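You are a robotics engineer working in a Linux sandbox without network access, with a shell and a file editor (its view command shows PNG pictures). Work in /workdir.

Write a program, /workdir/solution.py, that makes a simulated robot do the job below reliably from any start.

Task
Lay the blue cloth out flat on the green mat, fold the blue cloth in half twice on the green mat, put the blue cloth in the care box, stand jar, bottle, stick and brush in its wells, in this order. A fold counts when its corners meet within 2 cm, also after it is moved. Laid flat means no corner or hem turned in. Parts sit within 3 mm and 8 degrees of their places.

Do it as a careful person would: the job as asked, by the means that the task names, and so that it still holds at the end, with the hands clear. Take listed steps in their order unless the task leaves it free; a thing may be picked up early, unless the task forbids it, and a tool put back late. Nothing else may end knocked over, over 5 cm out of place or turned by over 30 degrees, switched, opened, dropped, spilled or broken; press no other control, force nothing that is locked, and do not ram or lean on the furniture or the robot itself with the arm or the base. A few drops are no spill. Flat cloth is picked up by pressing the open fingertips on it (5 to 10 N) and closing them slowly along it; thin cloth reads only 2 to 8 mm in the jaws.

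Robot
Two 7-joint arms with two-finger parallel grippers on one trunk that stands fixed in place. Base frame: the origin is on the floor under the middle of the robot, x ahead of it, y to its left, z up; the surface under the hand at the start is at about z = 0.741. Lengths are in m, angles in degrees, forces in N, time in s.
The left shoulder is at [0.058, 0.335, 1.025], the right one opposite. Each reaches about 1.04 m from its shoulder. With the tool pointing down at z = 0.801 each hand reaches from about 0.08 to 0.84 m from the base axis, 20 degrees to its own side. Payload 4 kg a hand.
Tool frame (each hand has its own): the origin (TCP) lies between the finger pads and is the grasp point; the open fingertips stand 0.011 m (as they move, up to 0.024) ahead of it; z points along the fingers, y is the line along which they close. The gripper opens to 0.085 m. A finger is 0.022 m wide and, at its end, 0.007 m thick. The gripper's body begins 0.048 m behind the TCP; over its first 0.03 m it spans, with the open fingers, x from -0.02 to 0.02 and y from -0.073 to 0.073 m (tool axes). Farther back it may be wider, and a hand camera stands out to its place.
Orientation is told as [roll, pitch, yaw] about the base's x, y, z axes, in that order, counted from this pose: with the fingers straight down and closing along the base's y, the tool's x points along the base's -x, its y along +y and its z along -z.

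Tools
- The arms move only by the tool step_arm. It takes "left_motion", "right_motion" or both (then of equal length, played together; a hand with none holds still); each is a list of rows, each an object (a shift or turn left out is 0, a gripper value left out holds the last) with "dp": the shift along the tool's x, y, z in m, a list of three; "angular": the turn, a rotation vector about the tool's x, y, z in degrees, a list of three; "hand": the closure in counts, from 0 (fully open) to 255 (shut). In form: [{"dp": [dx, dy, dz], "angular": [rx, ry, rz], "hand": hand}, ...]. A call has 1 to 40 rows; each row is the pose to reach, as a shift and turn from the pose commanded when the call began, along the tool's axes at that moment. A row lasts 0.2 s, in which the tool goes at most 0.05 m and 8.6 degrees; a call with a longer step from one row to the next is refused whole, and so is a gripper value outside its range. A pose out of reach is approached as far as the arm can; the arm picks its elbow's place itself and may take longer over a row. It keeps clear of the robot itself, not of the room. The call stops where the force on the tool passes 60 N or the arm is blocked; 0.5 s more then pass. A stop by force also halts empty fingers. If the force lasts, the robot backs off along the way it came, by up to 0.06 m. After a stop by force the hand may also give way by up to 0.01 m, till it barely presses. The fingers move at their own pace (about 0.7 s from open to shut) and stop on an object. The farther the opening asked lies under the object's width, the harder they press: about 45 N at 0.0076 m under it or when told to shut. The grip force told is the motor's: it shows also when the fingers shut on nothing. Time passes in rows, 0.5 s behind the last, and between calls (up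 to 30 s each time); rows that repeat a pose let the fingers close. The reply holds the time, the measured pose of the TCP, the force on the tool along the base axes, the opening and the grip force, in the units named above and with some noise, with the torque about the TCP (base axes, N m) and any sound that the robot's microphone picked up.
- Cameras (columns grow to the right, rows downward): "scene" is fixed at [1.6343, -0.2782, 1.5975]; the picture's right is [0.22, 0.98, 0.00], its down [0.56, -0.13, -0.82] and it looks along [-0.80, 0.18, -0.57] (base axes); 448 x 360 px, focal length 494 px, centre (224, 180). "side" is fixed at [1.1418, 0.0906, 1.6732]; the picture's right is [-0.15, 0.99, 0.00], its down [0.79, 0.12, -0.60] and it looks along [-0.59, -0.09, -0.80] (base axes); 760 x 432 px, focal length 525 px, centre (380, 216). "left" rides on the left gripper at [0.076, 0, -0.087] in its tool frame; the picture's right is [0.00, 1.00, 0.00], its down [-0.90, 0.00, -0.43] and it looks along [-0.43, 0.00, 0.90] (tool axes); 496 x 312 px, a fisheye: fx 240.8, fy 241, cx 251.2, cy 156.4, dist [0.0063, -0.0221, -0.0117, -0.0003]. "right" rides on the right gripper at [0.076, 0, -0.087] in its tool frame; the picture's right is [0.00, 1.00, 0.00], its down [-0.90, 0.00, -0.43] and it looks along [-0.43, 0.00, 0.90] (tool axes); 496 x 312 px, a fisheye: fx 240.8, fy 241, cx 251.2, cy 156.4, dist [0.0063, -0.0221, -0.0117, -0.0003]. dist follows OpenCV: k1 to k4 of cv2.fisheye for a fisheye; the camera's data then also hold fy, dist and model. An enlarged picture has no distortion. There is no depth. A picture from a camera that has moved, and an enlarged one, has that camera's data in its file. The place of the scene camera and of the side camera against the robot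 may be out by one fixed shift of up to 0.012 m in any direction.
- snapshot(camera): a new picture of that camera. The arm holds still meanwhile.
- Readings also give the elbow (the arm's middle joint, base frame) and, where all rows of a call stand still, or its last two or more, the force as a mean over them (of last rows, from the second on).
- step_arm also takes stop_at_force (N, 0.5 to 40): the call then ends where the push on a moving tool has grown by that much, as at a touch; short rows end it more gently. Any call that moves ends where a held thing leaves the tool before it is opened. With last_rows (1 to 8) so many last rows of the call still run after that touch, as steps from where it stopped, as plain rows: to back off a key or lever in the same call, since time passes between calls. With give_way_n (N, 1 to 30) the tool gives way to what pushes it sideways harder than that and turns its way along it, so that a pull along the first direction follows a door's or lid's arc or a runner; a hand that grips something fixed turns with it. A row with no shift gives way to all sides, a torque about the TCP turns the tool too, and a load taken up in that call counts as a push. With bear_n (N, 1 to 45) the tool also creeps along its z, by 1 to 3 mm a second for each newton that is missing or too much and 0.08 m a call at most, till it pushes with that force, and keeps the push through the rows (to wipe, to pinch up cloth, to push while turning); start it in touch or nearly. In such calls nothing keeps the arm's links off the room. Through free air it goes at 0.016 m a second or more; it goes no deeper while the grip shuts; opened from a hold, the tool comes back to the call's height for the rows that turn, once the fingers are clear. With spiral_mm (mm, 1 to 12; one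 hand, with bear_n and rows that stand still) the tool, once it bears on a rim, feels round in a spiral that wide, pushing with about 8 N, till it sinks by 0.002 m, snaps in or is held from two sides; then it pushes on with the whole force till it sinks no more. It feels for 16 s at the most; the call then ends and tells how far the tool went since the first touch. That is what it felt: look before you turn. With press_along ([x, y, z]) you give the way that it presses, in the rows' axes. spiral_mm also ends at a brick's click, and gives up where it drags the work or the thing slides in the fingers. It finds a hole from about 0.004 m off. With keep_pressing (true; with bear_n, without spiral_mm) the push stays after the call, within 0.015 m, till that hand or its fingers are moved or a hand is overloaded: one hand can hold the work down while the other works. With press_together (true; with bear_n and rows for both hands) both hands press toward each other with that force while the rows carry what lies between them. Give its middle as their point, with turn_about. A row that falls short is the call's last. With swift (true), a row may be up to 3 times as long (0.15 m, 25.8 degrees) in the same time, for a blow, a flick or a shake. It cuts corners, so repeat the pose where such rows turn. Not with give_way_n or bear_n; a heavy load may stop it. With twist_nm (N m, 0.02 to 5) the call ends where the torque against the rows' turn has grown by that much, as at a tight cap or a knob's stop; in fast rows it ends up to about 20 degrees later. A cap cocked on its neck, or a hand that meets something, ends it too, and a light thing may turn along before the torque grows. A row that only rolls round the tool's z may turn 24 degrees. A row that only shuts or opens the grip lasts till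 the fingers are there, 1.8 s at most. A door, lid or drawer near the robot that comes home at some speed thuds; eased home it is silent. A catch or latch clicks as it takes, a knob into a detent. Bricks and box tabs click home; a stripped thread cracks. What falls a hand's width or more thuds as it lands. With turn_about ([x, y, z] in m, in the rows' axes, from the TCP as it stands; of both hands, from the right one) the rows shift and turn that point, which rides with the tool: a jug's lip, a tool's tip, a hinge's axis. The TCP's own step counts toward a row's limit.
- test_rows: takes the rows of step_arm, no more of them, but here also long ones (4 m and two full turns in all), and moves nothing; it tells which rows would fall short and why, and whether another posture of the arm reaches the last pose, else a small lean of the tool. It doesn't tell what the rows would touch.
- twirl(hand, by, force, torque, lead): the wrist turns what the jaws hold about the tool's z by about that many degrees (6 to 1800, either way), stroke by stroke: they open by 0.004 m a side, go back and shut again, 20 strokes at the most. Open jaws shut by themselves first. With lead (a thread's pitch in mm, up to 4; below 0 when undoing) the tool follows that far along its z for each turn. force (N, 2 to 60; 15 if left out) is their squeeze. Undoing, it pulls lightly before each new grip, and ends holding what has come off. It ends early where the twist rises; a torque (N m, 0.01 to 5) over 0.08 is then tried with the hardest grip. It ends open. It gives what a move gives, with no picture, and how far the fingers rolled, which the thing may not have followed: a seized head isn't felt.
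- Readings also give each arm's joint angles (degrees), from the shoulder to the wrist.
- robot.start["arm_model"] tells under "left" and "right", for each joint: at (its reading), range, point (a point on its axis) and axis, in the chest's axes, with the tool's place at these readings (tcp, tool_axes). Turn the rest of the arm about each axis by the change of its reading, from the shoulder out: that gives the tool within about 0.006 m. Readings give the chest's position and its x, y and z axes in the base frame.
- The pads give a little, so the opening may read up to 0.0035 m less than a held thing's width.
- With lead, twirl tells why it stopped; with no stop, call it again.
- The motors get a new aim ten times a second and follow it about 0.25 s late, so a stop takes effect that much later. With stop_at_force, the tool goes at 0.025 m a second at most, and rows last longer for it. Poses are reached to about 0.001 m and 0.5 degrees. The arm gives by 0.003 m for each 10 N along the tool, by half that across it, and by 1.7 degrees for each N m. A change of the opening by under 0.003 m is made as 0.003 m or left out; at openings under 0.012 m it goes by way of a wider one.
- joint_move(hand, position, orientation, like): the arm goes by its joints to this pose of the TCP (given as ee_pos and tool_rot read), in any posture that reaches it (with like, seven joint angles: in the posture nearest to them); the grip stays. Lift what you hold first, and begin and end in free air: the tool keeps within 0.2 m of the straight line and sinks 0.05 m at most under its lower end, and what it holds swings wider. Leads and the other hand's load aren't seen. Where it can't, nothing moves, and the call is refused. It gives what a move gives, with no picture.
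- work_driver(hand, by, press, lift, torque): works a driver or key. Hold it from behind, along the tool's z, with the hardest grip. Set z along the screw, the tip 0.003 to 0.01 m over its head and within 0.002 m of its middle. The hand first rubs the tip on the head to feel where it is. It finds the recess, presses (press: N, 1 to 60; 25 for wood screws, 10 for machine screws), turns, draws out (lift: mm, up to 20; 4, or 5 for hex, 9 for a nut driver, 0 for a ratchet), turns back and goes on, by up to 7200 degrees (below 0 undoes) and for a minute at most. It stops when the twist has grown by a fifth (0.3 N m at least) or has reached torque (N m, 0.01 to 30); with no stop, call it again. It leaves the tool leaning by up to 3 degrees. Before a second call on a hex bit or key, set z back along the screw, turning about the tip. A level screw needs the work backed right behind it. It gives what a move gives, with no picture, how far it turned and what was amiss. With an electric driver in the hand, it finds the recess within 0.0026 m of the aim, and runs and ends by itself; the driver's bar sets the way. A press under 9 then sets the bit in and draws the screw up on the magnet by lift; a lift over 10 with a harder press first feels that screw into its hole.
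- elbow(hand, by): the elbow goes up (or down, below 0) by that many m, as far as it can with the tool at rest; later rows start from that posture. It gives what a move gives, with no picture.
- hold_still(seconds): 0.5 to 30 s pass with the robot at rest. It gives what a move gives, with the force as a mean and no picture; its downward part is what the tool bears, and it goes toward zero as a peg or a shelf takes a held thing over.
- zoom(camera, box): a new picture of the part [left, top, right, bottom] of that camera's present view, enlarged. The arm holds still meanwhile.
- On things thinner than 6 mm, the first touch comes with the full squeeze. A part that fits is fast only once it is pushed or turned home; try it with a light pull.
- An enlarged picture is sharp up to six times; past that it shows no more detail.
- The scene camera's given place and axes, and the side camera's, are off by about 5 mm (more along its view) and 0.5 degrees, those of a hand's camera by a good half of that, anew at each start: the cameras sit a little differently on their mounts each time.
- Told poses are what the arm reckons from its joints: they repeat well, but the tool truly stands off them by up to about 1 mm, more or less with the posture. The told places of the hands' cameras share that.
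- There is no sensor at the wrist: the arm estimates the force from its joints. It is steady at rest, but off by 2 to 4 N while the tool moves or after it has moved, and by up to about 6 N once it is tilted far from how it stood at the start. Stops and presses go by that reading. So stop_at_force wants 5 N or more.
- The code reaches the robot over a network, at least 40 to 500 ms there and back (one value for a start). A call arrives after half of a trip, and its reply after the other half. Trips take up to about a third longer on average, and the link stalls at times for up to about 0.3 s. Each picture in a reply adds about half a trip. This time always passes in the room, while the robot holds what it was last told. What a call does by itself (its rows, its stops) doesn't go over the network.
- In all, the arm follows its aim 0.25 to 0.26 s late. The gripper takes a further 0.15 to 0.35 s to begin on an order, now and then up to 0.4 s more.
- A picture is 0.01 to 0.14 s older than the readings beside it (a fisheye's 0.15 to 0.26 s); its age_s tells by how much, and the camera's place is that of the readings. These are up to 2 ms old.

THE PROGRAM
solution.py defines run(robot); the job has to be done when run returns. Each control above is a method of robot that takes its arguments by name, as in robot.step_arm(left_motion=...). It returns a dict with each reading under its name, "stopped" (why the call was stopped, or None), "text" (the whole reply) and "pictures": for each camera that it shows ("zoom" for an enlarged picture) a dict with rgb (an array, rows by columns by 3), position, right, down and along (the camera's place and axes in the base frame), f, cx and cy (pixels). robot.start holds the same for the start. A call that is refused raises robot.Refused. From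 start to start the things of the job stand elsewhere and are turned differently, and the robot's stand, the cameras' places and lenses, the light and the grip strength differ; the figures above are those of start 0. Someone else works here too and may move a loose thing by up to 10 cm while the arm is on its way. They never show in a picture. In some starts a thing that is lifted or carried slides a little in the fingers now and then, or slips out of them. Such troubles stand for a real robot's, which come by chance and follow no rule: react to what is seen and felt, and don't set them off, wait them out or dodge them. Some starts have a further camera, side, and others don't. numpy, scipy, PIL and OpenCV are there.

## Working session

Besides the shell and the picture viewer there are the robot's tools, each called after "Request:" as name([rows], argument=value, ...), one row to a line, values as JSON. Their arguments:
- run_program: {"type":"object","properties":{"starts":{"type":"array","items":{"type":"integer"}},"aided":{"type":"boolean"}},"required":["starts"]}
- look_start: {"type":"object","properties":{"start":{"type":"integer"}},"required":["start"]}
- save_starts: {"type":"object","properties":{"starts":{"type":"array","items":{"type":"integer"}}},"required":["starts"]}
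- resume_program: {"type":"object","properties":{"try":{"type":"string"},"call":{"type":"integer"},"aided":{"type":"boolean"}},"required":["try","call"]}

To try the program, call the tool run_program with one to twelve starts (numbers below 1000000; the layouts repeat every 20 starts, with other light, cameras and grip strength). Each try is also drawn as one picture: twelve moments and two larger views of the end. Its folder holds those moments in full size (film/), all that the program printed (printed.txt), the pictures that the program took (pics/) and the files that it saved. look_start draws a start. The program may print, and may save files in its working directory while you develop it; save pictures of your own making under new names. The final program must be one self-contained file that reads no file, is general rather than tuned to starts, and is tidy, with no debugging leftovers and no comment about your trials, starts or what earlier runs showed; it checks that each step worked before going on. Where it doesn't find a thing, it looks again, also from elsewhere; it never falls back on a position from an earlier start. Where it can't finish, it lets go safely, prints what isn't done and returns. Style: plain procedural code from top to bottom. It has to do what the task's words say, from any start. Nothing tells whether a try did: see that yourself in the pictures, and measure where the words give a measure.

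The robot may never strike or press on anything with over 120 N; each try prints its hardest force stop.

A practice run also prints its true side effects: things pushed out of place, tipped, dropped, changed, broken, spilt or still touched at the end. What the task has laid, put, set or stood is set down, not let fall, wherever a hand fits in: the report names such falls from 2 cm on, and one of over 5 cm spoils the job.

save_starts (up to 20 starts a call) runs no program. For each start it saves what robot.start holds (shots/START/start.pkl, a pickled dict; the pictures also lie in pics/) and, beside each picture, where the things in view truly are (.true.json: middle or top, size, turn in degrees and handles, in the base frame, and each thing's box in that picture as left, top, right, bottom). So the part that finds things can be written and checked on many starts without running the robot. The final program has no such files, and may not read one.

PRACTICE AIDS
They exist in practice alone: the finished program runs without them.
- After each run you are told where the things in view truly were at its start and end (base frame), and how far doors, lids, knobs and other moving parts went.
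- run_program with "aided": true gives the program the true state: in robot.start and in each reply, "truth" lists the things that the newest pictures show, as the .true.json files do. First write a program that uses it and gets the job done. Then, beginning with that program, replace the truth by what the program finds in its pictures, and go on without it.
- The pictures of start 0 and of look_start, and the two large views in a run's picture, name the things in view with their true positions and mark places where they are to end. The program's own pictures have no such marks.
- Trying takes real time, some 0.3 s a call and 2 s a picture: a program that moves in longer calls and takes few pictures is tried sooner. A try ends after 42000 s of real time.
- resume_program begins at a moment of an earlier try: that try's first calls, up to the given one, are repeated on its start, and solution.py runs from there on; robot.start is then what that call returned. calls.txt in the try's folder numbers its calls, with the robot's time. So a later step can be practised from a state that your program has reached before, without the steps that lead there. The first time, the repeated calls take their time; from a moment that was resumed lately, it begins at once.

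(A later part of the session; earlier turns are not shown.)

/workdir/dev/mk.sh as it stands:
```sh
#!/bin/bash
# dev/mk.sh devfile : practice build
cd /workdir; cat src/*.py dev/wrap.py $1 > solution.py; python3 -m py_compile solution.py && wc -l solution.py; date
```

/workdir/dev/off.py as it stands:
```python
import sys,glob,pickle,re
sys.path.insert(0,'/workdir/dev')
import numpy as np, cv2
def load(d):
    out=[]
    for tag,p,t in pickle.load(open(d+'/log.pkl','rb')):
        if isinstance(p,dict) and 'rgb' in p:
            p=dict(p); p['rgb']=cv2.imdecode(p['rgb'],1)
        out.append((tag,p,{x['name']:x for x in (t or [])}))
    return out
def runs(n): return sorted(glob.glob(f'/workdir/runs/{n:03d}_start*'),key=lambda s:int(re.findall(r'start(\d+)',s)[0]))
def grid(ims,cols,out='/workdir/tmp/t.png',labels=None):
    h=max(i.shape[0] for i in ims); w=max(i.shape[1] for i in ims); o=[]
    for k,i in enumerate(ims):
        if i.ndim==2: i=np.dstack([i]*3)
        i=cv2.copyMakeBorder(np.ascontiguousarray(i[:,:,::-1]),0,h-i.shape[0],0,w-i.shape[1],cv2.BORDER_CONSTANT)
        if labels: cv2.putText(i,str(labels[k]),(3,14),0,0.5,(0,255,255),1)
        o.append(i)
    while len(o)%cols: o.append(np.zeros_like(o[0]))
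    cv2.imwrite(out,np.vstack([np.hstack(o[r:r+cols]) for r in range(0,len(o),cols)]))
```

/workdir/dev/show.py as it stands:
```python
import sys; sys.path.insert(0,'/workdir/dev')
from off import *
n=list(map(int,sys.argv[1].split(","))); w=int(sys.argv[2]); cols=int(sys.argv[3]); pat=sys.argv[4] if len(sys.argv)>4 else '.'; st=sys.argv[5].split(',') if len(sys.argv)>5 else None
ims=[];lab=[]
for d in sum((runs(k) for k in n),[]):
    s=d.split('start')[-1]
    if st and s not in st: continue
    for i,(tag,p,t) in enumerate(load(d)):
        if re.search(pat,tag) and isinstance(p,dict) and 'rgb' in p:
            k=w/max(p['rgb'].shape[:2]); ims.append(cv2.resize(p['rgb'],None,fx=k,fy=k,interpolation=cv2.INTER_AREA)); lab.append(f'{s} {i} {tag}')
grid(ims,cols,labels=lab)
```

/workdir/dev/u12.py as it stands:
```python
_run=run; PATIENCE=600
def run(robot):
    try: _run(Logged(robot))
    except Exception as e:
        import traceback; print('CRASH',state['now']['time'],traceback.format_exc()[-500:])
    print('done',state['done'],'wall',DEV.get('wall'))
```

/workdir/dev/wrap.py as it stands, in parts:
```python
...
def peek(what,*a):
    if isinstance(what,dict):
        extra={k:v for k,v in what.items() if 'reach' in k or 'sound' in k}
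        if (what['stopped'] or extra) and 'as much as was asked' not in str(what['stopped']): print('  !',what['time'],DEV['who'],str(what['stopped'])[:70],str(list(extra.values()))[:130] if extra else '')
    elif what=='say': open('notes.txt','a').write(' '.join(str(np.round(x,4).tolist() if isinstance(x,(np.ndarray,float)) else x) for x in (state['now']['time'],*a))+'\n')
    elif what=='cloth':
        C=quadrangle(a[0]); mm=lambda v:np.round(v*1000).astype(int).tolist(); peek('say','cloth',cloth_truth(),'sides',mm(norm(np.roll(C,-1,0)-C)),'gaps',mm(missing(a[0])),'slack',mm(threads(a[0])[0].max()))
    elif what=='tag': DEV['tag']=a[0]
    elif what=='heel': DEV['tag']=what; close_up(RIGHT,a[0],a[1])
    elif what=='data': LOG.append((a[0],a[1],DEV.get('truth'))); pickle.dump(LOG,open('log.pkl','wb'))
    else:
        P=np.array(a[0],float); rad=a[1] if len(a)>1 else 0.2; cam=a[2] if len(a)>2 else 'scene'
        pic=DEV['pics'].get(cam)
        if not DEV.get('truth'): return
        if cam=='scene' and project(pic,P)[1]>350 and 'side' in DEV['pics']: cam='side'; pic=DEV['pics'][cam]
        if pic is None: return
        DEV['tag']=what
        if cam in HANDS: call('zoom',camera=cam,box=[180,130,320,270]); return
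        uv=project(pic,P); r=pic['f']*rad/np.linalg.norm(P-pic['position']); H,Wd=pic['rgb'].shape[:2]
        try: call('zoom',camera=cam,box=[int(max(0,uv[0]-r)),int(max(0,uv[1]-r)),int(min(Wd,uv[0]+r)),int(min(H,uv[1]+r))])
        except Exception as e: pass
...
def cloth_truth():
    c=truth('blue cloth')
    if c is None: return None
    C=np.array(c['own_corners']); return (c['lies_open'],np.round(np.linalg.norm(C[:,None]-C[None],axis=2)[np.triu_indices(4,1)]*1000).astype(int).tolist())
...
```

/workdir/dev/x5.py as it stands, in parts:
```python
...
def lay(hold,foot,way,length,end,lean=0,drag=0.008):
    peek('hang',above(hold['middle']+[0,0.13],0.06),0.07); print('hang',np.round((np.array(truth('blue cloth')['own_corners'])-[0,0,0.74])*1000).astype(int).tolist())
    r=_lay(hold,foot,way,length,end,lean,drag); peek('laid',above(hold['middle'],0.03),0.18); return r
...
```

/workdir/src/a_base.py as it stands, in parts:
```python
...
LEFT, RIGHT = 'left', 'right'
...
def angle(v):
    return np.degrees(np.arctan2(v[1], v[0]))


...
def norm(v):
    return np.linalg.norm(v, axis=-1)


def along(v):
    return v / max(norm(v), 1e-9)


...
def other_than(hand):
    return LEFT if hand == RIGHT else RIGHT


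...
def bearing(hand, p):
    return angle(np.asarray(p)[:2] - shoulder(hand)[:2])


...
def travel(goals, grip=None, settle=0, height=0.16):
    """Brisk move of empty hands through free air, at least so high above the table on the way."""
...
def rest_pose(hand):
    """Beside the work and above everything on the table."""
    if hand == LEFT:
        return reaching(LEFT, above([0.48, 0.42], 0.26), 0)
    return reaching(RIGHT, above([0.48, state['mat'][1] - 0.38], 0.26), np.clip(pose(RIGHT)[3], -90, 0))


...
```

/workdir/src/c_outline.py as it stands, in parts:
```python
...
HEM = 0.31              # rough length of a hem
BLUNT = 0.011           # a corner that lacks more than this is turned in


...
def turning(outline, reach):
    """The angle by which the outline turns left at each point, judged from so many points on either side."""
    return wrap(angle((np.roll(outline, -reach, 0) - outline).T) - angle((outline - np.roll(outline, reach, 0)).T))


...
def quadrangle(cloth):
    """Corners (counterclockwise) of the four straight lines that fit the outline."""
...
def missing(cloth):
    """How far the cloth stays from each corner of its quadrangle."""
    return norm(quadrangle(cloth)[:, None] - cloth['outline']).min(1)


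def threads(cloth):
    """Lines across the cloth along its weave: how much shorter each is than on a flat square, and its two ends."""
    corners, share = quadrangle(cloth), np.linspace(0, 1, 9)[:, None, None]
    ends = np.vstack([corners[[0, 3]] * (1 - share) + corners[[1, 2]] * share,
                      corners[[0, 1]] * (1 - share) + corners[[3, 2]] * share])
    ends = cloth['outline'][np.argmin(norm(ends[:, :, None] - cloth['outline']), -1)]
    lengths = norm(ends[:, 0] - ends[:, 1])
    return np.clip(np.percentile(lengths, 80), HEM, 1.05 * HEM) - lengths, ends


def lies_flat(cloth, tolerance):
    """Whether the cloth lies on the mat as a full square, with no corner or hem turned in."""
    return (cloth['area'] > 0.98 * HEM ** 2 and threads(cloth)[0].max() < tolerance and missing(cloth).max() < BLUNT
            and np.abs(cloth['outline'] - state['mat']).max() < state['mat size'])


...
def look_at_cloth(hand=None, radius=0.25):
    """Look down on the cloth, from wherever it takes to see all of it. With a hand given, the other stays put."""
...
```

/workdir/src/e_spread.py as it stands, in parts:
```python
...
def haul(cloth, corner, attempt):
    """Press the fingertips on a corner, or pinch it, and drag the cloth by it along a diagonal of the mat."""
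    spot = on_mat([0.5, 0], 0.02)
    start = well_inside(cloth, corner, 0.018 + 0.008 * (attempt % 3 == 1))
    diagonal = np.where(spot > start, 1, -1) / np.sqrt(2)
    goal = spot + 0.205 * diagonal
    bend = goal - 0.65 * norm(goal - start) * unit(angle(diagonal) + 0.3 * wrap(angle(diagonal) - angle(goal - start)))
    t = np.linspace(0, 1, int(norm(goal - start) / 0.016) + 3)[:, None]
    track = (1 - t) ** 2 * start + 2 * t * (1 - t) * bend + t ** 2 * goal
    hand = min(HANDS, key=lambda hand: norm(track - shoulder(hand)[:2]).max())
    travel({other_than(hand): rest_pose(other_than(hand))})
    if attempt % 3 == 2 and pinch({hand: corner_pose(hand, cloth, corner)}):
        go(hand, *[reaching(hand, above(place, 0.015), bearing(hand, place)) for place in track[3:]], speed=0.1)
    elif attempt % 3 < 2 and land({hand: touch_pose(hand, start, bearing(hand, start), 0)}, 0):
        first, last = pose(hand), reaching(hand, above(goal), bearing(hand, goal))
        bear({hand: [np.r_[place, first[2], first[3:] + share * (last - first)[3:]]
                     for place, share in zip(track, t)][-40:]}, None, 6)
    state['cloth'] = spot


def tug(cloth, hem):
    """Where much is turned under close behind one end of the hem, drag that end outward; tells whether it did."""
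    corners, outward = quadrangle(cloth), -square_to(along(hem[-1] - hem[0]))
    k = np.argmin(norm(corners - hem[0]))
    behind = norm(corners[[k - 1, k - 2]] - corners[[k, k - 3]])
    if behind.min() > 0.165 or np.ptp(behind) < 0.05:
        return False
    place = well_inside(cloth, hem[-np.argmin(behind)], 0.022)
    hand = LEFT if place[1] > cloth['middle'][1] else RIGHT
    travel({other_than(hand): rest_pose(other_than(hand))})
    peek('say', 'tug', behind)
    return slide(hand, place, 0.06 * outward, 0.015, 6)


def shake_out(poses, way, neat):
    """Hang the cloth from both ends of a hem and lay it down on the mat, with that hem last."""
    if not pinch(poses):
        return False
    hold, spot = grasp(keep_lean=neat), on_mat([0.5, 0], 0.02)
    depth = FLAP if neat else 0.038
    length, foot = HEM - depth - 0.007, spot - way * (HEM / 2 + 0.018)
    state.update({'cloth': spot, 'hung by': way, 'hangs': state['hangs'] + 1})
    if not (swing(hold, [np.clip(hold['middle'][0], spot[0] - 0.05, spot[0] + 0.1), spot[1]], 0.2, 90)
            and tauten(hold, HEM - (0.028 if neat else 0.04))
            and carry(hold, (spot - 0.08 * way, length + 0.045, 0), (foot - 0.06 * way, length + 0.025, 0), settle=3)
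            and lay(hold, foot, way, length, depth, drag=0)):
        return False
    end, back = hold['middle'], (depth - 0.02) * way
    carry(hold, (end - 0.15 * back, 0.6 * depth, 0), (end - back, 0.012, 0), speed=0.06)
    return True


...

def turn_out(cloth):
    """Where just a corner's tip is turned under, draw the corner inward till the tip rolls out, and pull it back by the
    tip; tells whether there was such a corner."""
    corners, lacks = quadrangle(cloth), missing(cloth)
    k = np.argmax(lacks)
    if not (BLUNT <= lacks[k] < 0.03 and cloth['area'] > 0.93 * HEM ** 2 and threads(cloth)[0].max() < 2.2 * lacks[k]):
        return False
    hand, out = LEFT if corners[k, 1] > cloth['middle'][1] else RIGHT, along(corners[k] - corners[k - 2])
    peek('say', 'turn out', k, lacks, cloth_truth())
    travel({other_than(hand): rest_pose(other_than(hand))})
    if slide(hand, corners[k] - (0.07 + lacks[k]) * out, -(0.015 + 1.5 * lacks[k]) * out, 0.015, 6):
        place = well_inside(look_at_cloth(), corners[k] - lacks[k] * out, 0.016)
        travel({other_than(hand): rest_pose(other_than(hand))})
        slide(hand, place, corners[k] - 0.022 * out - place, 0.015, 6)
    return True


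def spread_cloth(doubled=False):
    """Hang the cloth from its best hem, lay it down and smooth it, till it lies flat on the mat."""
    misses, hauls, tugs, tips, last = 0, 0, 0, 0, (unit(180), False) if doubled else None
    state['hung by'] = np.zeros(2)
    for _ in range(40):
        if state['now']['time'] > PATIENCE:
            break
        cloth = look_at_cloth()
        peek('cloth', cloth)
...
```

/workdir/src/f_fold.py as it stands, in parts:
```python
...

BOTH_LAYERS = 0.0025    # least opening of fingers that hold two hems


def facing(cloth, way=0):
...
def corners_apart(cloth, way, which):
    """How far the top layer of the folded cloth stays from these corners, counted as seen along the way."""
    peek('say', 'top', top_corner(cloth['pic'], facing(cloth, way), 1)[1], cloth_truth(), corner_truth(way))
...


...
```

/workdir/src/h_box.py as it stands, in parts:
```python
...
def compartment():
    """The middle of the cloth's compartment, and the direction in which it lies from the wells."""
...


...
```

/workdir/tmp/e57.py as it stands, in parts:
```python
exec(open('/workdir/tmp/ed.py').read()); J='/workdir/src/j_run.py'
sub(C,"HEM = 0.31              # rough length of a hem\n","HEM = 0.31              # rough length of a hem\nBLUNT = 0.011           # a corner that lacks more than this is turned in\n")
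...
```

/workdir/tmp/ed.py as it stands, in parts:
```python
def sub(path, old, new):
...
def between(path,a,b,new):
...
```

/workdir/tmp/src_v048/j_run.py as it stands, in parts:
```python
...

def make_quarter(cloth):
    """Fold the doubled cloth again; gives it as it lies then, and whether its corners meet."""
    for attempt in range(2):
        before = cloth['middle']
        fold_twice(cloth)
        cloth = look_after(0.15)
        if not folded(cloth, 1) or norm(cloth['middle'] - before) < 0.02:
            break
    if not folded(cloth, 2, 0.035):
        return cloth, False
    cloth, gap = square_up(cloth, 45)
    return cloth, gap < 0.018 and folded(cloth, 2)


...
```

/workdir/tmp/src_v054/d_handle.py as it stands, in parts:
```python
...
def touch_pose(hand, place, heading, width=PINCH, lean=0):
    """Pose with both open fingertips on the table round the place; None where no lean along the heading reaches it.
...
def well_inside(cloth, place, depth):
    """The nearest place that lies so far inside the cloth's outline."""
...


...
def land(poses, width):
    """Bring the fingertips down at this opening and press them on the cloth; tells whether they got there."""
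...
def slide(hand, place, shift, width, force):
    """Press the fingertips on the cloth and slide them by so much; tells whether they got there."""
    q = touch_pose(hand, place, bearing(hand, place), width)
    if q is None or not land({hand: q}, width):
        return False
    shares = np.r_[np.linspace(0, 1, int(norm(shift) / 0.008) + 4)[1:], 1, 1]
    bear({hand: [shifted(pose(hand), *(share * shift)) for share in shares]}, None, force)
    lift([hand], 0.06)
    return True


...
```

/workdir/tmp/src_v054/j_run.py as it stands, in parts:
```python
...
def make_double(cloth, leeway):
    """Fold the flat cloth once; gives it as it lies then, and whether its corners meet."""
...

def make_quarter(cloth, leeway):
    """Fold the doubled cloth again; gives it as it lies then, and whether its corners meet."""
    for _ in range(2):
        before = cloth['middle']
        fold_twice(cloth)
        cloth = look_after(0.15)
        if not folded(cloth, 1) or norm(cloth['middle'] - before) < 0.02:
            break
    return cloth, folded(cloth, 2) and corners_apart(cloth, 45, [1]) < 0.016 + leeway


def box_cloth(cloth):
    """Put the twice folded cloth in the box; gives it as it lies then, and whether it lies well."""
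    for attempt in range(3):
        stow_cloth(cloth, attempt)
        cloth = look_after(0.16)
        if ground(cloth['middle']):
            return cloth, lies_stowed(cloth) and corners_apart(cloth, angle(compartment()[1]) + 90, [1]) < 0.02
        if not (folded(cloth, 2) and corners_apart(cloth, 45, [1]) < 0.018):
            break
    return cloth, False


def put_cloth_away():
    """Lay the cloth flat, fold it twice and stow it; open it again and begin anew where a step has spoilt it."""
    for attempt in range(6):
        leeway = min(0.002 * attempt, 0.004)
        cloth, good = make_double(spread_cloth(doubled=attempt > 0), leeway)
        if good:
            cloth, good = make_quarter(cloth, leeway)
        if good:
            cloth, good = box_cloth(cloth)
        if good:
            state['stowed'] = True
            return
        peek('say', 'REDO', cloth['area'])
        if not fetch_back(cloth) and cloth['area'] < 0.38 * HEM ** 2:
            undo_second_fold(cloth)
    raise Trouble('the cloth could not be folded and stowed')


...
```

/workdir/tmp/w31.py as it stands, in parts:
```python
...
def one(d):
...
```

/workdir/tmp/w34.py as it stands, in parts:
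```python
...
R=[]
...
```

```bash
cd /workdir && cat > tmp/e58.py <<'EOF'
exec(open('/workdir/tmp/ed.py').read()); J='/workdir/src/j_run.py'
sub(C,"BLUNT = 0.011           # a corner that lacks more than this is turned in\n","BLUNT = 0.0115          # a corner that is blunter than this is turned in\n")
sub(C,"def threads(cloth):",'''def bluntness(cloth):
    """What is missing of each corner, and more for a notch such as a tip leaves that is turned under."""
    near = norm(quadrangle(cloth)[:, None] - cloth['outline']) < 0.024
    return missing(cloth) + 0.00026 * np.max(near * -turning(cloth['outline'], 3), axis=1)


def threads(cloth):''')
sub(C,"and missing(cloth).max() < BLUNT","and bluntness(cloth).max() < BLUNT")
between(E,"def turn_out(cloth):","def spread_cloth",'''def turn_out(cloth):
    """Draw a blunt corner inward till its tip rolls out, and pull it back by the tip; tells whether there was one."""
    corners, k = quadrangle(cloth), np.argmax(bluntness(cloth))
    corner, out, lack = corners[k], along(corners[k] - corners[k - 2]), max(missing(cloth)[k], 0.013)
    nearly_flat = cloth['area'] > 0.93 * HEM ** 2 and threads(cloth)[0].max() < 2.2 * lack < 0.065
    if bluntness(cloth)[k] < BLUNT or not nearly_flat:
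        return False
    hand = LEFT if corner[1] > cloth['middle'][1] else RIGHT
    peek('say', 'turn out', k, bluntness(cloth), cloth_truth())
    if slide(hand, corner - (0.07 + lack) * out, -(0.015 + 1.5 * lack) * out, 0.015, 6):
        place = well_inside(look_at_cloth(), corner - lack * out, 0.016)
        slide(hand, place, corner - 0.022 * out - place, 0.015, 6)
    return True


''')
sub(D,'''    q = touch_pose(hand, place, bearing(hand, place), width)
    if q is None or not land({hand: q}, width):''','''    travel({other_than(hand): rest_pose(other_than(hand))})
    if not land({hand: touch_pose(hand, place, bearing(hand, place), width)}, width):''')
sub(E,'''    travel({other_than(hand): rest_pose(other_than(hand))})
    peek('say', 'tug', behind)''','''    peek('say', 'tug', behind)''')
sub(E,"lay(hold, foot, way, length, depth, drag=0)","lay(hold, foot, way, length, depth + 0.008 * neat, drag=0)")
sub(F,"BOTH_LAYERS = 0.0025    # least opening of fingers that hold two hems\n","BOTH_LAYERS = 0.0025    # least opening of fingers that hold two hems\nMEETING = 0.016         # most that the top layer may be seen to stay back from the open corner\n")
sub(J,"def make_quarter(cloth, leeway):","def make_quarter(cloth):")
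sub(J,"corners_apart(cloth, 45, [1]) < 0.016 + leeway","corners_apart(cloth, 45, [1]) < MEETING")
sub(J,"angle(compartment()[1]) + 90, [1]) < 0.02","angle(compartment()[1]) + 90, [1]) < MEETING")
sub(J,"corners_apart(cloth, 45, [1]) < 0.018","corners_apart(cloth, 45, [1]) < MEETING")
sub(J,'''    for attempt in range(6):
        leeway = min(0.002 * attempt, 0.004)
        cloth, good = make_double(spread_cloth(doubled=attempt > 0), leeway)
        if good:
            cloth, good = make_quarter(cloth, leeway)''','''    for attempt in range(9):
        cloth, good = make_double(spread_cloth(doubled=attempt > 0), min(0.002 * attempt, 0.004))
        if good:
            cloth, good = make_quarter(cloth)''')
EOF
python3 tmp/e58.py; grep -n "slide(" src/*.py; python3 tmp/w34.py | tr '|' '\n' | grep -E '^ ?[QB]' | awk '{print $1,$2,$4}' | tr '\n' '|'; sed -i 's/PATIENCE=600/PATIENCE=900/' dev/u12.py; sed -i "s/mm(missing(a\[0\])),'slack'/mm(bluntness(a[0])),'slack'/" dev/wrap.py; timeout 500 python3 dev/fake.py 3 2>&1 | tail -5
```

```text
src/d_handle.py:79:def slide(hand, place, shift, width, force):
src/e_spread.py:73:    return slide(hand, place, 0.06 * outward, 0.015, 6)
src/e_spread.py:155:    if slide(hand, corner - (0.07 + lack) * out, -(0.015 + 1.5 * lack) * out, 0.015, 6):
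src/e_spread.py:157:        slide(hand, place, corner - 0.022 * out - place, 0.015, 6)
Q 9 10|Q 10 4|Q 10 5|Q 10 8|Q 11 4|Q 11 8|Q 11 5|Q 11 6|Q 11 8|Q 12 10|Q 12 0|Q 12 7|Q 12 7|Q 12 13|Q 12 7|Q 13 7|Q 13 7|Q 13 7|Q 13 5|Q 14 9|Q 14 8|Q 14 11|Q 14 6|Q 15 11|Q 15 11|Q 15 13|Q 15 8|Q 15 11|Q 16 12|Q 16 11|Q 16 13|Q 17 9|Q 17 13|Q 23 17|Q 24 8|Q 27 21|Q 27 17|B 9 8|B 10 7|B 11 5|B 12 6|B 13 6|B 14 9|B 15 9|B 16 11|B 16 5|B 17 9|FLAT 70.9 (0.28, [109, 248, 160, 143, 107, 198])
ear [[535, 237, 3], [641, 211, 1], [783, 225, 1], [626, 105, 2]]
DOUBLE True (0.28, [109, 248, 160, 143, 107, 198])
QUARTER True (0.28, [109, 248, 160, 143, 107, 198])
calls 67 time 132
```

```bash
cd /workdir && bash dev/mk.sh dev/u12.py && timeout 550 python3 dev/fake.py 3 2>&1 | tail -4
```

```text
2062 solution.py
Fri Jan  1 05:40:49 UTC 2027
Stopped: the bottle could not be stood in its well. Not in the box: bottle.
done ['jar', 'stick', 'brush'] wall (0.199, 308.9)
calls 305 time 555
```

Request:
run_program(starts=[184,185,186,187,188,189,190,191,192,193,194,195], aided=true)

```text
start 184: the program ran to its end; ended at 866 s after 469 calls; force stops 0; side effects: none; picture: runs/058_start184/film.png
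truly, at the start (base frame, m): blue cloth middle [0.75, 0.194, 0.758], its own corners [[0.631, 0.23, 0.741], [0.715, 0.162, 0.741], [0.896, 0.226, 0.741], [0.72, 0.146, 0.741]], 27% lying open; green mat top [0.61, -0.1, 0.741], turned -90.0 degrees; care box top [0.615, -0.445, 0.746], turned -90.0 degrees; polish jar middle [0.516, 0.341, 0.763], turned 37.0 degrees; dip bottle middle [0.445, 0.187, 0.777], turned -8.0 degrees; rouge stick middle [0.426, 0.27, 0.769], turned -151.0 degrees; dusting brush middle [0.559, 0.205, 0.777], turned 16.0 degrees
truly, at the end (base frame, m): blue cloth middle [0.613, -0.441, 0.749], its own corners [[0.69, -0.365, 0.748], [0.68, -0.366, 0.752], [0.688, -0.371, 0.747], [0.685, -0.368, 0.747]], 26% lying open; green mat top [0.61, -0.1, 0.741], turned -90.0 degrees; care box top [0.616, -0.445, 0.746], turned -90.0 degrees; polish jar middle [0.533, -0.293, 0.763], turned 1.0 degrees; dip bottle middle [0.445, 0.187, 0.777], turned -8.0 degrees; rouge stick middle [0.426, 0.27, 0.769], turned -151.0 degrees; dusting brush middle [0.559, 0.205, 0.777], turned 16.0 degrees; walnut care box middle [0.58, -0.445, 0.755], turned -90.0 degrees
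  ! 146.5 spread_fingers/lift stopped in row 4 (right hand): the held thing left the tool; the comma 
  ! 205.8 lift_double/take_hems stopped in row 5 (right hand): the held thing left the tool; the comma 
  ! 296.8 spread_fingers/lift stopped in row 4 (right hand): the held thing left the tool; the comma 
  ! 424.3 spread_fingers/lift stopped in row 3 (right hand): the held thing left the tool; the comma 
  ! 469.7 spread_fingers/lift stopped in row 4 (right hand): the held thing left the tool; the comma 
  ! 785.7 put_in_well/bring stopped in row 14 (right hand): the held thing left the tool; the comm 
Stopped: the jar could not be stood in its well. Not in the box: jar, bottle, stick, brush.
done [] wall (0.205, 726.0)

start 185: the program ran to its end; ended at 446 s after 237 calls; force stops 0; side effects: none; picture: runs/058_start185/film.png
truly, at the start (base frame, m): blue cloth middle [0.675, 0.167, 0.761], its own corners [[0.562, 0.206, 0.741], [0.654, 0.179, 0.74], [0.805, 0.167, 0.741], [0.639, 0.085, 0.742]], 28% lying open; green mat top [0.51, -0.1, 0.741], turned -90.0 degrees; care box top [0.515, -0.445, 0.746], turned -90.0 degrees; polish jar middle [0.404, 0.166, 0.763], turned -88.0 degrees; dip bottle middle [0.346, 0.23, 0.777], turned 8.0 degrees; rouge stick middle [0.535, 0.307, 0.769], turned 68.0 degrees; dusting brush middle [0.335, 0.286, 0.777], turned -109.0 degrees
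truly, at the end (base frame, m): blue cloth middle [0.517, -0.441, 0.749], its own corners [[0.597, -0.365, 0.752], [0.581, -0.366, 0.75], [0.591, -0.369, 0.747], [0.59, -0.369, 0.748]], 27% lying open; green mat top [0.51, -0.1, 0.741], turned -90.0 degrees; care box top [0.515, -0.445, 0.746], turned -90.0 degrees; polish jar middle [0.376, -0.373, 0.773], turned -88.0 degrees; dip bottle middle [0.376, -0.432, 0.787], turned 9.0 degrees; rouge stick middle [0.375, -0.483, 0.779], turned 68.0 degrees; dusting brush middle [0.375, -0.528, 0.787], turned -109.0 degrees; walnut care box middle [0.48, -0.445, 0.755], turned -90.0 degrees
done ['jar', 'bottle', 'stick', 'brush'] wall (0.181, 433.9)

start 186: the program ran to its end; ended at 443 s after 242 calls; force stops 0; side effects: none; picture: runs/058_start186/film.png
truly, at the start (base frame, m): blue cloth middle [0.674, 0.183, 0.755], its own corners [[0.549, 0.17, 0.743], [0.65, 0.179, 0.741], [0.818, 0.254, 0.741], [0.642, 0.12, 0.741]], 27% lying open; green mat top [0.56, -0.1, 0.741], turned -90.0 degrees; care box top [0.565, -0.445, 0.746], turned -90.0 degrees; polish jar middle [0.378, 0.197, 0.763], turned -167.0 degrees; dip bottle middle [0.388, 0.259, 0.777], turned -66.0 degrees; rouge stick middle [0.548, 0.151, 0.769], turned 75.0 degrees; dusting brush middle [0.593, 0.342, 0.777], turned 109.0 degrees; walnut care box middle [0.53, -0.445, 0.755], turned -90.0 degrees
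truly, at the end (base frame, m): blue cloth middle [0.564, -0.441, 0.749], its own corners [[0.641, -0.363, 0.749], [0.624, -0.368, 0.75], [0.639, -0.371, 0.747], [0.638, -0.367, 0.747]], 26% lying open; green mat top [0.56, -0.1, 0.741], turned -90.0 degrees; care box top [0.566, -0.445, 0.746], turned -90.0 degrees; polish jar middle [0.427, -0.372, 0.773], turned -168.0 degrees; dip bottle middle [0.427, -0.433, 0.787], turned -65.0 degrees; rouge stick middle [0.426, -0.483, 0.779], turned 74.0 degrees; dusting brush middle [0.427, -0.528, 0.787], turned 109.0 degrees; walnut care box middle [0.53, -0.445, 0.755], turned -90.0 degrees
  ! 129.7 spread_fingers/lift stopped in row 3 (right hand): the held thing left the tool; the comma 
done ['jar', 'bottle', 'stick', 'brush'] wall (0.189, 249.0)

start 187: the program ran to its end; ended at 495 s after 268 calls; force stops 0; side effects: none; picture: runs/058_start187/film.png
truly, at the start (base frame, m): blue cloth middle [0.707, 0.236, 0.76], its own corners [[0.594, 0.257, 0.741], [0.676, 0.227, 0.74], [0.841, 0.278, 0.741], [0.679, 0.177, 0.741]], 24% lying open; green mat top [0.61, -0.05, 0.741], turned -90.0 degrees; care box top [0.615, -0.395, 0.746], turned -90.0 degrees; polish jar middle [0.455, 0.283, 0.763], turned -108.0 degrees; dip bottle middle [0.606, 0.359, 0.777], turned -47.0 degrees; rouge stick middle [0.669, 0.375, 0.769], turned -21.0 degrees; dusting brush middle [0.575, 0.298, 0.777], turned 87.0 degrees; walnut care box middle [0.58, -0.395, 0.755], turned -90.0 degrees
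truly, at the end (base frame, m): blue cloth middle [0.616, -0.391, 0.749], its own corners [[0.693, -0.314, 0.748], [0.684, -0.318, 0.749], [0.686, -0.323, 0.747], [0.69, -0.314, 0.747]], 27% lying open; green mat top [0.61, -0.05, 0.741], turned -90.0 degrees; care box top [0.616, -0.395, 0.746], turned -90.0 degrees; polish jar middle [0.477, -0.323, 0.773], turned -108.0 degrees; dip bottle middle [0.477, -0.382, 0.787], turned -48.0 degrees; rouge stick middle [0.477, -0.433, 0.779], turned -21.0 degrees; dusting brush middle [0.476, -0.476, 0.787], turned 86.0 degrees; walnut care box middle [0.58, -0.395, 0.755], turned -90.0 degrees
done ['jar', 'bottle', 'stick', 'brush'] wall (0.153, 482.2)

start 188: the program ran to its end; ended at 426 s after 231 calls; force stops 0; side effects: none; picture: runs/058_start188/film.png
truly, at the start (base frame, m): blue cloth middle [0.659, 0.123, 0.759], its own corners [[0.548, 0.148, 0.741], [0.644, 0.109, 0.741], [0.791, 0.177, 0.741], [0.623, 0.043, 0.742]], 29% lying open; green mat top [0.51, -0.15, 0.741], turned -90.0 degrees; care box top [0.515, -0.495, 0.746], turned -90.0 degrees; polish jar middle [0.332, 0.242, 0.763], turned 135.0 degrees; dip bottle middle [0.407, 0.249, 0.777], turned -65.0 degrees; rouge stick middle [0.376, 0.109, 0.769], turned 44.0 degrees; dusting brush middle [0.351, 0.154, 0.777], turned -10.0 degrees; walnut care box middle [0.48, -0.495, 0.755], turned -90.0 degrees
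truly, at the end (base frame, m): blue cloth middle [0.515, -0.49, 0.749], its own corners [[0.594, -0.414, 0.753], [0.576, -0.417, 0.751], [0.589, -0.42, 0.747], [0.587, -0.417, 0.747]], 27% lying open; green mat top [0.51, -0.15, 0.741], turned -90.0 degrees; care box top [0.516, -0.495, 0.746], turned -90.0 degrees; polish jar middle [0.378, -0.424, 0.773], turned 135.0 degrees; dip bottle middle [0.378, -0.483, 0.787], turned -64.0 degrees; rouge stick middle [0.377, -0.533, 0.779], turned 45.0 degrees; dusting brush middle [0.377, -0.578, 0.787], turned -10.0 degrees; walnut care box middle [0.48, -0.495, 0.755], turned -90.0 degrees
  ! 137.2 spread_fingers/lift stopped in row 3 (right hand): the held thing left the tool; the comma 
done ['jar', 'bottle', 'stick', 'brush'] wall (0.193, 237.7)

start 189: the program ran to its end; ended at 495 s after 255 calls; force stops 0; side effects: none; picture: runs/058_start189/film.png
truly, at the start (base frame, m): blue cloth middle [0.734, 0.141, 0.758], its own corners [[0.625, 0.186, 0.741], [0.713, 0.167, 0.74], [0.871, 0.123, 0.741], [0.707, 0.061, 0.743]], 24% lying open; green mat top [0.61, -0.15, 0.741], turned -90.0 degrees; care box top [0.615, -0.495, 0.746], turned -90.0 degrees; polish jar middle [0.52, 0.123, 0.763], turned -129.0 degrees; dip bottle middle [0.481, 0.258, 0.777], turned 50.0 degrees; rouge stick middle [0.434, 0.146, 0.769], turned 85.0 degrees; dusting brush middle [0.629, 0.244, 0.777], turned 178.0 degrees; walnut care box middle [0.58, -0.495, 0.755], turned -90.0 degrees
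truly, at the end (base frame, m): blue cloth middle [0.616, -0.49, 0.749], its own corners [[0.696, -0.414, 0.75], [0.681, -0.417, 0.749], [0.693, -0.419, 0.747], [0.691, -0.416, 0.747]], 27% lying open; green mat top [0.61, -0.15, 0.741], turned -90.0 degrees; care box top [0.615, -0.495, 0.746], turned -90.0 degrees; polish jar middle [0.476, -0.422, 0.773], turned -124.0 degrees; dip bottle middle [0.476, -0.481, 0.787], turned 49.0 degrees; rouge stick middle [0.476, -0.532, 0.779], turned 84.0 degrees; dusting brush middle [0.476, -0.576, 0.787], turned 179.0 degrees; walnut care box middle [0.58, -0.495, 0.755], turned -90.0 degrees
done ['jar', 'bottle', 'stick', 'brush'] wall (0.215, 265.4)

start 190: the program ran to its end; ended at 530 s after 276 calls; force stops 0; side effects: none; picture: runs/058_start190/film.png
truly, at the start (base frame, m): blue cloth middle [0.833, 0.166, 0.76], its own corners [[0.727, 0.224, 0.741], [0.809, 0.17, 0.741], [0.972, 0.124, 0.741], [0.776, 0.123, 0.741]], 28% lying open; green mat top [0.71, -0.1, 0.741], turned -90.0 degrees; care box top [0.715, -0.445, 0.746], turned -90.0 degrees; polish jar middle [0.667, 0.326, 0.763], turned 136.0 degrees; dip bottle middle [0.539, 0.364, 0.777], turned -157.0 degrees; rouge stick middle [0.6, 0.279, 0.769], turned -126.0 degrees; dusting brush middle [0.598, 0.156, 0.777], turned 33.0 degrees
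truly, at the end (base frame, m): blue cloth middle [0.715, -0.44, 0.749], its own corners [[0.795, -0.363, 0.749], [0.777, -0.365, 0.75], [0.789, -0.368, 0.747], [0.789, -0.366, 0.748]], 27% lying open; green mat top [0.71, -0.1, 0.741], turned -90.0 degrees; care box top [0.716, -0.445, 0.746], turned -90.0 degrees; polish jar middle [0.577, -0.374, 0.773], turned 135.0 degrees; dip bottle middle [0.577, -0.433, 0.787], turned -156.0 degrees; rouge stick middle [0.577, -0.482, 0.779], turned -126.0 degrees; dusting brush middle [0.576, -0.528, 0.787], turned 31.0 degrees; walnut care box middle [0.68, -0.445, 0.755], turned -90.0 degrees
done ['jar', 'bottle', 'stick', 'brush'] wall (0.157, 515.6)

start 191: the program ran to its end; ended at 472 s after 250 calls; force stops 0; side effects: none; picture: runs/058_start191/film.png
truly, at the start (base frame, m): blue cloth middle [0.699, 0.183, 0.76], its own corners [[0.586, 0.22, 0.741], [0.677, 0.184, 0.741], [0.845, 0.2, 0.741], [0.656, 0.139, 0.743]], 25% lying open; green mat top [0.56, -0.05, 0.741], turned -90.0 degrees; care box top [0.565, -0.395, 0.746], turned -90.0 degrees; polish jar middle [0.408, 0.33, 0.763], turned 129.0 degrees; dip bottle middle [0.427, 0.212, 0.777], turned 164.0 degrees; rouge stick middle [0.569, 0.233, 0.769], turned -92.0 degrees; dusting brush middle [0.404, 0.267, 0.777], turned 176.0 degrees; walnut care box middle [0.53, -0.395, 0.755], turned -90.0 degrees
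truly, at the end (base frame, m): blue cloth middle [0.565, -0.391, 0.749], its own corners [[0.639, -0.311, 0.75], [0.628, -0.316, 0.75], [0.639, -0.322, 0.747], [0.637, -0.316, 0.748]], 26% lying open; green mat top [0.56, -0.05, 0.741], turned -90.0 degrees; care box top [0.565, -0.395, 0.746], turned -90.0 degrees; polish jar middle [0.426, -0.322, 0.773], turned 130.0 degrees; dip bottle middle [0.426, -0.382, 0.787], turned 166.0 degrees; rouge stick middle [0.427, -0.431, 0.779], turned -93.0 degrees; dusting brush middle [0.426, -0.476, 0.787], turned 176.0 degrees; walnut care box middle [0.53, -0.395, 0.755], turned -90.0 degrees
  ! 145.8 spread_fingers/lift stopped in row 3 (left hand): the held thing left the tool; the comman 
done ['jar', 'bottle', 'stick', 'brush'] wall (0.161, 458.3)

start 192: the program ran to its end; ended at 552 s after 298 calls; force stops 0; side effects: none; picture: runs/058_start192/film.png
truly, at the start (base frame, m): blue cloth middle [0.713, 0.323, 0.759], its own corners [[0.598, 0.373, 0.741], [0.691, 0.337, 0.74], [0.861, 0.322, 0.741], [0.672, 0.295, 0.741]], 27% lying open; green mat top [0.61, 0.0, 0.741], turned -90.0 degrees; care box top [0.615, -0.345, 0.746], turned -90.0 degrees; polish jar middle [0.488, 0.265, 0.763], turned -58.0 degrees; dip bottle middle [0.478, 0.441, 0.777], turned 162.0 degrees; rouge stick middle [0.429, 0.347, 0.769], turned -129.0 degrees; dusting brush middle [0.505, 0.332, 0.777], turned -176.0 degrees; walnut care box middle [0.58, -0.345, 0.755], turned -90.0 degrees
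truly, at the end (base frame, m): blue cloth middle [0.616, -0.34, 0.749], its own corners [[0.692, -0.266, 0.748], [0.684, -0.27, 0.757], [0.692, -0.27, 0.747], [0.691, -0.264, 0.747]], 27% lying open; green mat top [0.61, 0.0, 0.741], turned -90.0 degrees; care box top [0.615, -0.345, 0.746], turned -90.0 degrees; polish jar middle [0.476, -0.272, 0.773], turned -59.0 degrees; dip bottle middle [0.476, -0.333, 0.787], turned 162.0 degrees; rouge stick middle [0.477, -0.382, 0.779], turned -130.0 degrees; dusting brush middle [0.476, -0.426, 0.787], turned -176.0 degrees; walnut care box middle [0.58, -0.345, 0.755], turned -90.0 degrees
  ! 139.7 spread_fingers/lift stopped in row 3 (left hand): the held thing left the tool; the comman 
  ! 190.5 spread_fingers/lift stopped in row 4 (left hand): the held thing left the tool; the comman 
  ! 206.5 spread_fingers/lift stopped in row 4 (left hand): the held thing left the tool; the comman 
  ! 223.6 spread_fingers/lift stopped in row 4 (left hand): the held thing left the tool; the comman 
done ['jar', 'bottle', 'stick', 'brush'] wall (0.106, 531.4)

start 193: the program ran to its end; ended at 613 s after 271 calls; force stops 0; side effects: none; picture: runs/058_start193/film.png
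truly, at the start (base frame, m): blue cloth middle [0.749, 0.252, 0.758], its own corners [[0.657, 0.335, 0.748], [0.724, 0.258, 0.74], [0.906, 0.21, 0.741], [0.673, 0.228, 0.744]], 30% lying open; green mat top [0.61, 0.0, 0.741], turned -90.0 degrees; care box top [0.615, -0.345, 0.746], turned -90.0 degrees; polish jar middle [0.689, 0.389, 0.763], turned -101.0 degrees; dip bottle middle [0.574, 0.256, 0.777], turned 81.0 degrees; rouge stick middle [0.492, 0.294, 0.769], turned -165.0 degrees; dusting brush middle [0.452, 0.439, 0.777], turned 69.0 degrees; walnut care box middle [0.58, -0.345, 0.755], turned -90.0 degrees
truly, at the end (base frame, m): blue cloth middle [0.617, -0.341, 0.749], its own corners [[0.695, -0.265, 0.748], [0.685, -0.268, 0.749], [0.692, -0.27, 0.747], [0.689, -0.268, 0.747]], 27% lying open; green mat top [0.61, 0.0, 0.741], turned -90.0 degrees; care box top [0.616, -0.345, 0.746], turned -90.0 degrees; polish jar middle [0.477, -0.273, 0.773], turned -98.0 degrees; dip bottle middle [0.477, -0.333, 0.787], turned 81.0 degrees; rouge stick middle [0.477, -0.383, 0.779], turned -165.0 degrees; dusting brush middle [0.477, -0.428, 0.787], turned 66.0 degrees; walnut care box middle [0.58, -0.345, 0.755], turned -90.0 degrees
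  ! 176.5 spread_fingers/lift stopped in row 3 (right hand): the held thing left the tool; the comma 
  ! 362.7 put_in_well/bring stopped in row 7 (right hand): the held thing left the tool; the comma 
done ['jar', 'bottle', 'stick', 'brush'] wall (0.109, 584.4)

start 194: the program ran to its end; ended at 917 s after 470 calls; force stops 0; side effects: none; picture: runs/058_start194/film.png
truly, at the start (base frame, m): blue cloth middle [0.784, 0.129, 0.759], its own corners [[0.684, 0.187, 0.741], [0.757, 0.134, 0.741], [0.944, 0.111, 0.741], [0.74, 0.118, 0.755]], 24% lying open; green mat top [0.66, -0.1, 0.741], turned -90.0 degrees; care box top [0.665, -0.445, 0.746], turned -90.0 degrees; polish jar middle [0.49, 0.242, 0.763], turned -56.0 degrees; dip bottle middle [0.589, 0.166, 0.777], turned 71.0 degrees; rouge stick middle [0.728, 0.283, 0.769], turned 176.0 degrees; dusting brush middle [0.498, 0.157, 0.777], turned 17.0 degrees
truly, at the end (base frame, m): blue cloth middle [0.666, -0.439, 0.749], its own corners [[0.743, -0.363, 0.75], [0.728, -0.363, 0.752], [0.74, -0.372, 0.748], [0.738, -0.366, 0.748]], 27% lying open; green mat top [0.66, -0.1, 0.741], turned -90.0 degrees; care box top [0.666, -0.445, 0.746], turned -90.0 degrees; polish jar middle [0.526, -0.373, 0.773], turned -57.0 degrees; dip bottle middle [0.526, -0.431, 0.787], turned 66.0 degrees; rouge stick middle [0.526, -0.481, 0.779], turned 176.0 degrees; dusting brush middle [0.526, -0.526, 0.787], turned 6.0 degrees; walnut care box middle [0.63, -0.445, 0.755], turned -90.0 degrees
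  ! 126.0 spread_fingers/lift stopped in row 3 (right hand): the held thing left the tool; the comma 
  ! 360.0 spread_fingers/lift stopped in row 4 (left hand): the held thing left the tool; the comman 
  ! 523.2 spread_fingers/lift stopped in row 4 (left hand): the held thing left the tool; the comman 
done ['jar', 'bottle', 'stick', 'brush'] wall (0.169, 904.4)

start 195: the program ran to its end; ended at 517 s after 240 calls; force stops 0; side effects: none; picture: runs/058_start195/film.png
truly, at the start (base frame, m): blue cloth middle [0.669, 0.289, 0.757], its own corners [[0.546, 0.298, 0.741], [0.644, 0.286, 0.741], [0.816, 0.35, 0.741], [0.64, 0.222, 0.741]], 27% lying open; green mat top [0.51, 0.0, 0.741], turned -90.0 degrees; care box top [0.515, -0.345, 0.746], turned -90.0 degrees; polish jar middle [0.366, 0.422, 0.763], turned 30.0 degrees; dip bottle middle [0.473, 0.307, 0.777], turned -124.0 degrees; rouge stick middle [0.308, 0.346, 0.769], turned -153.0 degrees; dusting brush middle [0.321, 0.244, 0.777], turned -41.0 degrees; walnut care box middle [0.48, -0.345, 0.755], turned -90.0 degrees
truly, at the end (base frame, m): blue cloth middle [0.515, -0.34, 0.749], its own corners [[0.593, -0.264, 0.749], [0.583, -0.27, 0.75], [0.59, -0.269, 0.747], [0.587, -0.267, 0.747]], 27% lying open; green mat top [0.51, 0.0, 0.741], turned -90.0 degrees; care box top [0.516, -0.345, 0.746], turned -90.0 degrees; polish jar middle [0.377, -0.273, 0.773], turned 29.0 degrees; dip bottle middle [0.378, -0.333, 0.787], turned -123.0 degrees; rouge stick middle [0.377, -0.382, 0.779], turned -153.0 degrees; dusting brush middle [0.377, -0.427, 0.787], turned -41.0 degrees; walnut care box middle [0.48, -0.345, 0.755], turned -90.0 degrees
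  ! 146.2 spread_fingers/lift stopped in row 3 (right hand): the held thing left the tool; the comma 
  ! 285.6 stand_in_well/reach_over None ['row 24 (row 24: joint 5, 7 at its end (1 is at the shoulder); short by 0.004 m and 8.0 degrees)']
done ['jar', 'bottle', 'stick', 'brush'] wall (0.125, 492.0)
```

```bash
cd /workdir; sed -n '/^7[6-9][0-9]\|^8[0-9][0-9]/p' runs/058_start184/notes.txt | cut -c1-220; grep -n "turn out" runs/058_*/notes.txt | cut -c1-200; python3 dev/show.py 58 330 5 'reach_over|look_round|put_in' 184
```

```text
763.0 take right jar 0.0 0.0002 ([5, 72], 0.741, 0)
767.6 fits ('jar', 0.5, None, ([2, -1], 0.741, 0))
770.0 fits ('jar', 0.64, None, ([3, 0], 0.741, 0))
775.4 take right jar 0.0432 0.0001 ([2, 0], 0.741, 0)
790.8 in well jar 0.0014555233 [0.0007, 0.0021] ([58, 80], 0.733, 88)
793.6 fits
796.0 fits
799.2 fits ('brush', 0.38, 340, ([-430, 713], 0.74, 0))
803.3 fits
806.2 fits
809.7 fits ('bottle', 0.68, None, ([1, 2], 0.74, 0)) ('stick', 0.73, None, ([0, 1], 0.74, 0)) ('brush', 0.52, None, ([1, 2], 0.74, 0))
813.0 fits
816.2 fits
819.1 fits
824.7 fits
827.7 fits
830.9 fits ('bottle', 0.67, None, ([0, 2], 0.74, 0)) ('stick', 0.74, None, ([-1, 2], 0.74, 0)) ('brush', 0.54, None, ([0, 3], 0.74, 0))
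834.0 fits
837.6 fits ('jar', 0.3, 90, ([1, 2], 0.733, 88))
841.0 fits
845.3 fits
848.1 fits
851.0 fits ('bottle', 0.68, None, ([-1, 1], 0.74, 0)) ('stick', 0.74, None, ([-2, 1], 0.74, 0)) ('brush', 0.51, None, ([-1, 1], 0.74, 0))
853.8 fits
857.5 fits
runs/058_start187/notes.txt:21:144.8 turn out 0 [0.0157, 0.0032, 0.0025, 0.0087] (0.97, [287, 436, 315, 296, 415, 307])
runs/058_start194/notes.txt:50:309.3 turn out 1 [0.0082, 0.0187, 0.0025, 0.0057] (0.93, [296, 414, 315, 286, 424, 288])
runs/058_start194/notes.txt:91:556.7 turn out 1 [0.0074, 0.0184, 0.0066, 0.0056] (0.96, [299, 434, 313, 292, 422, 306])
```

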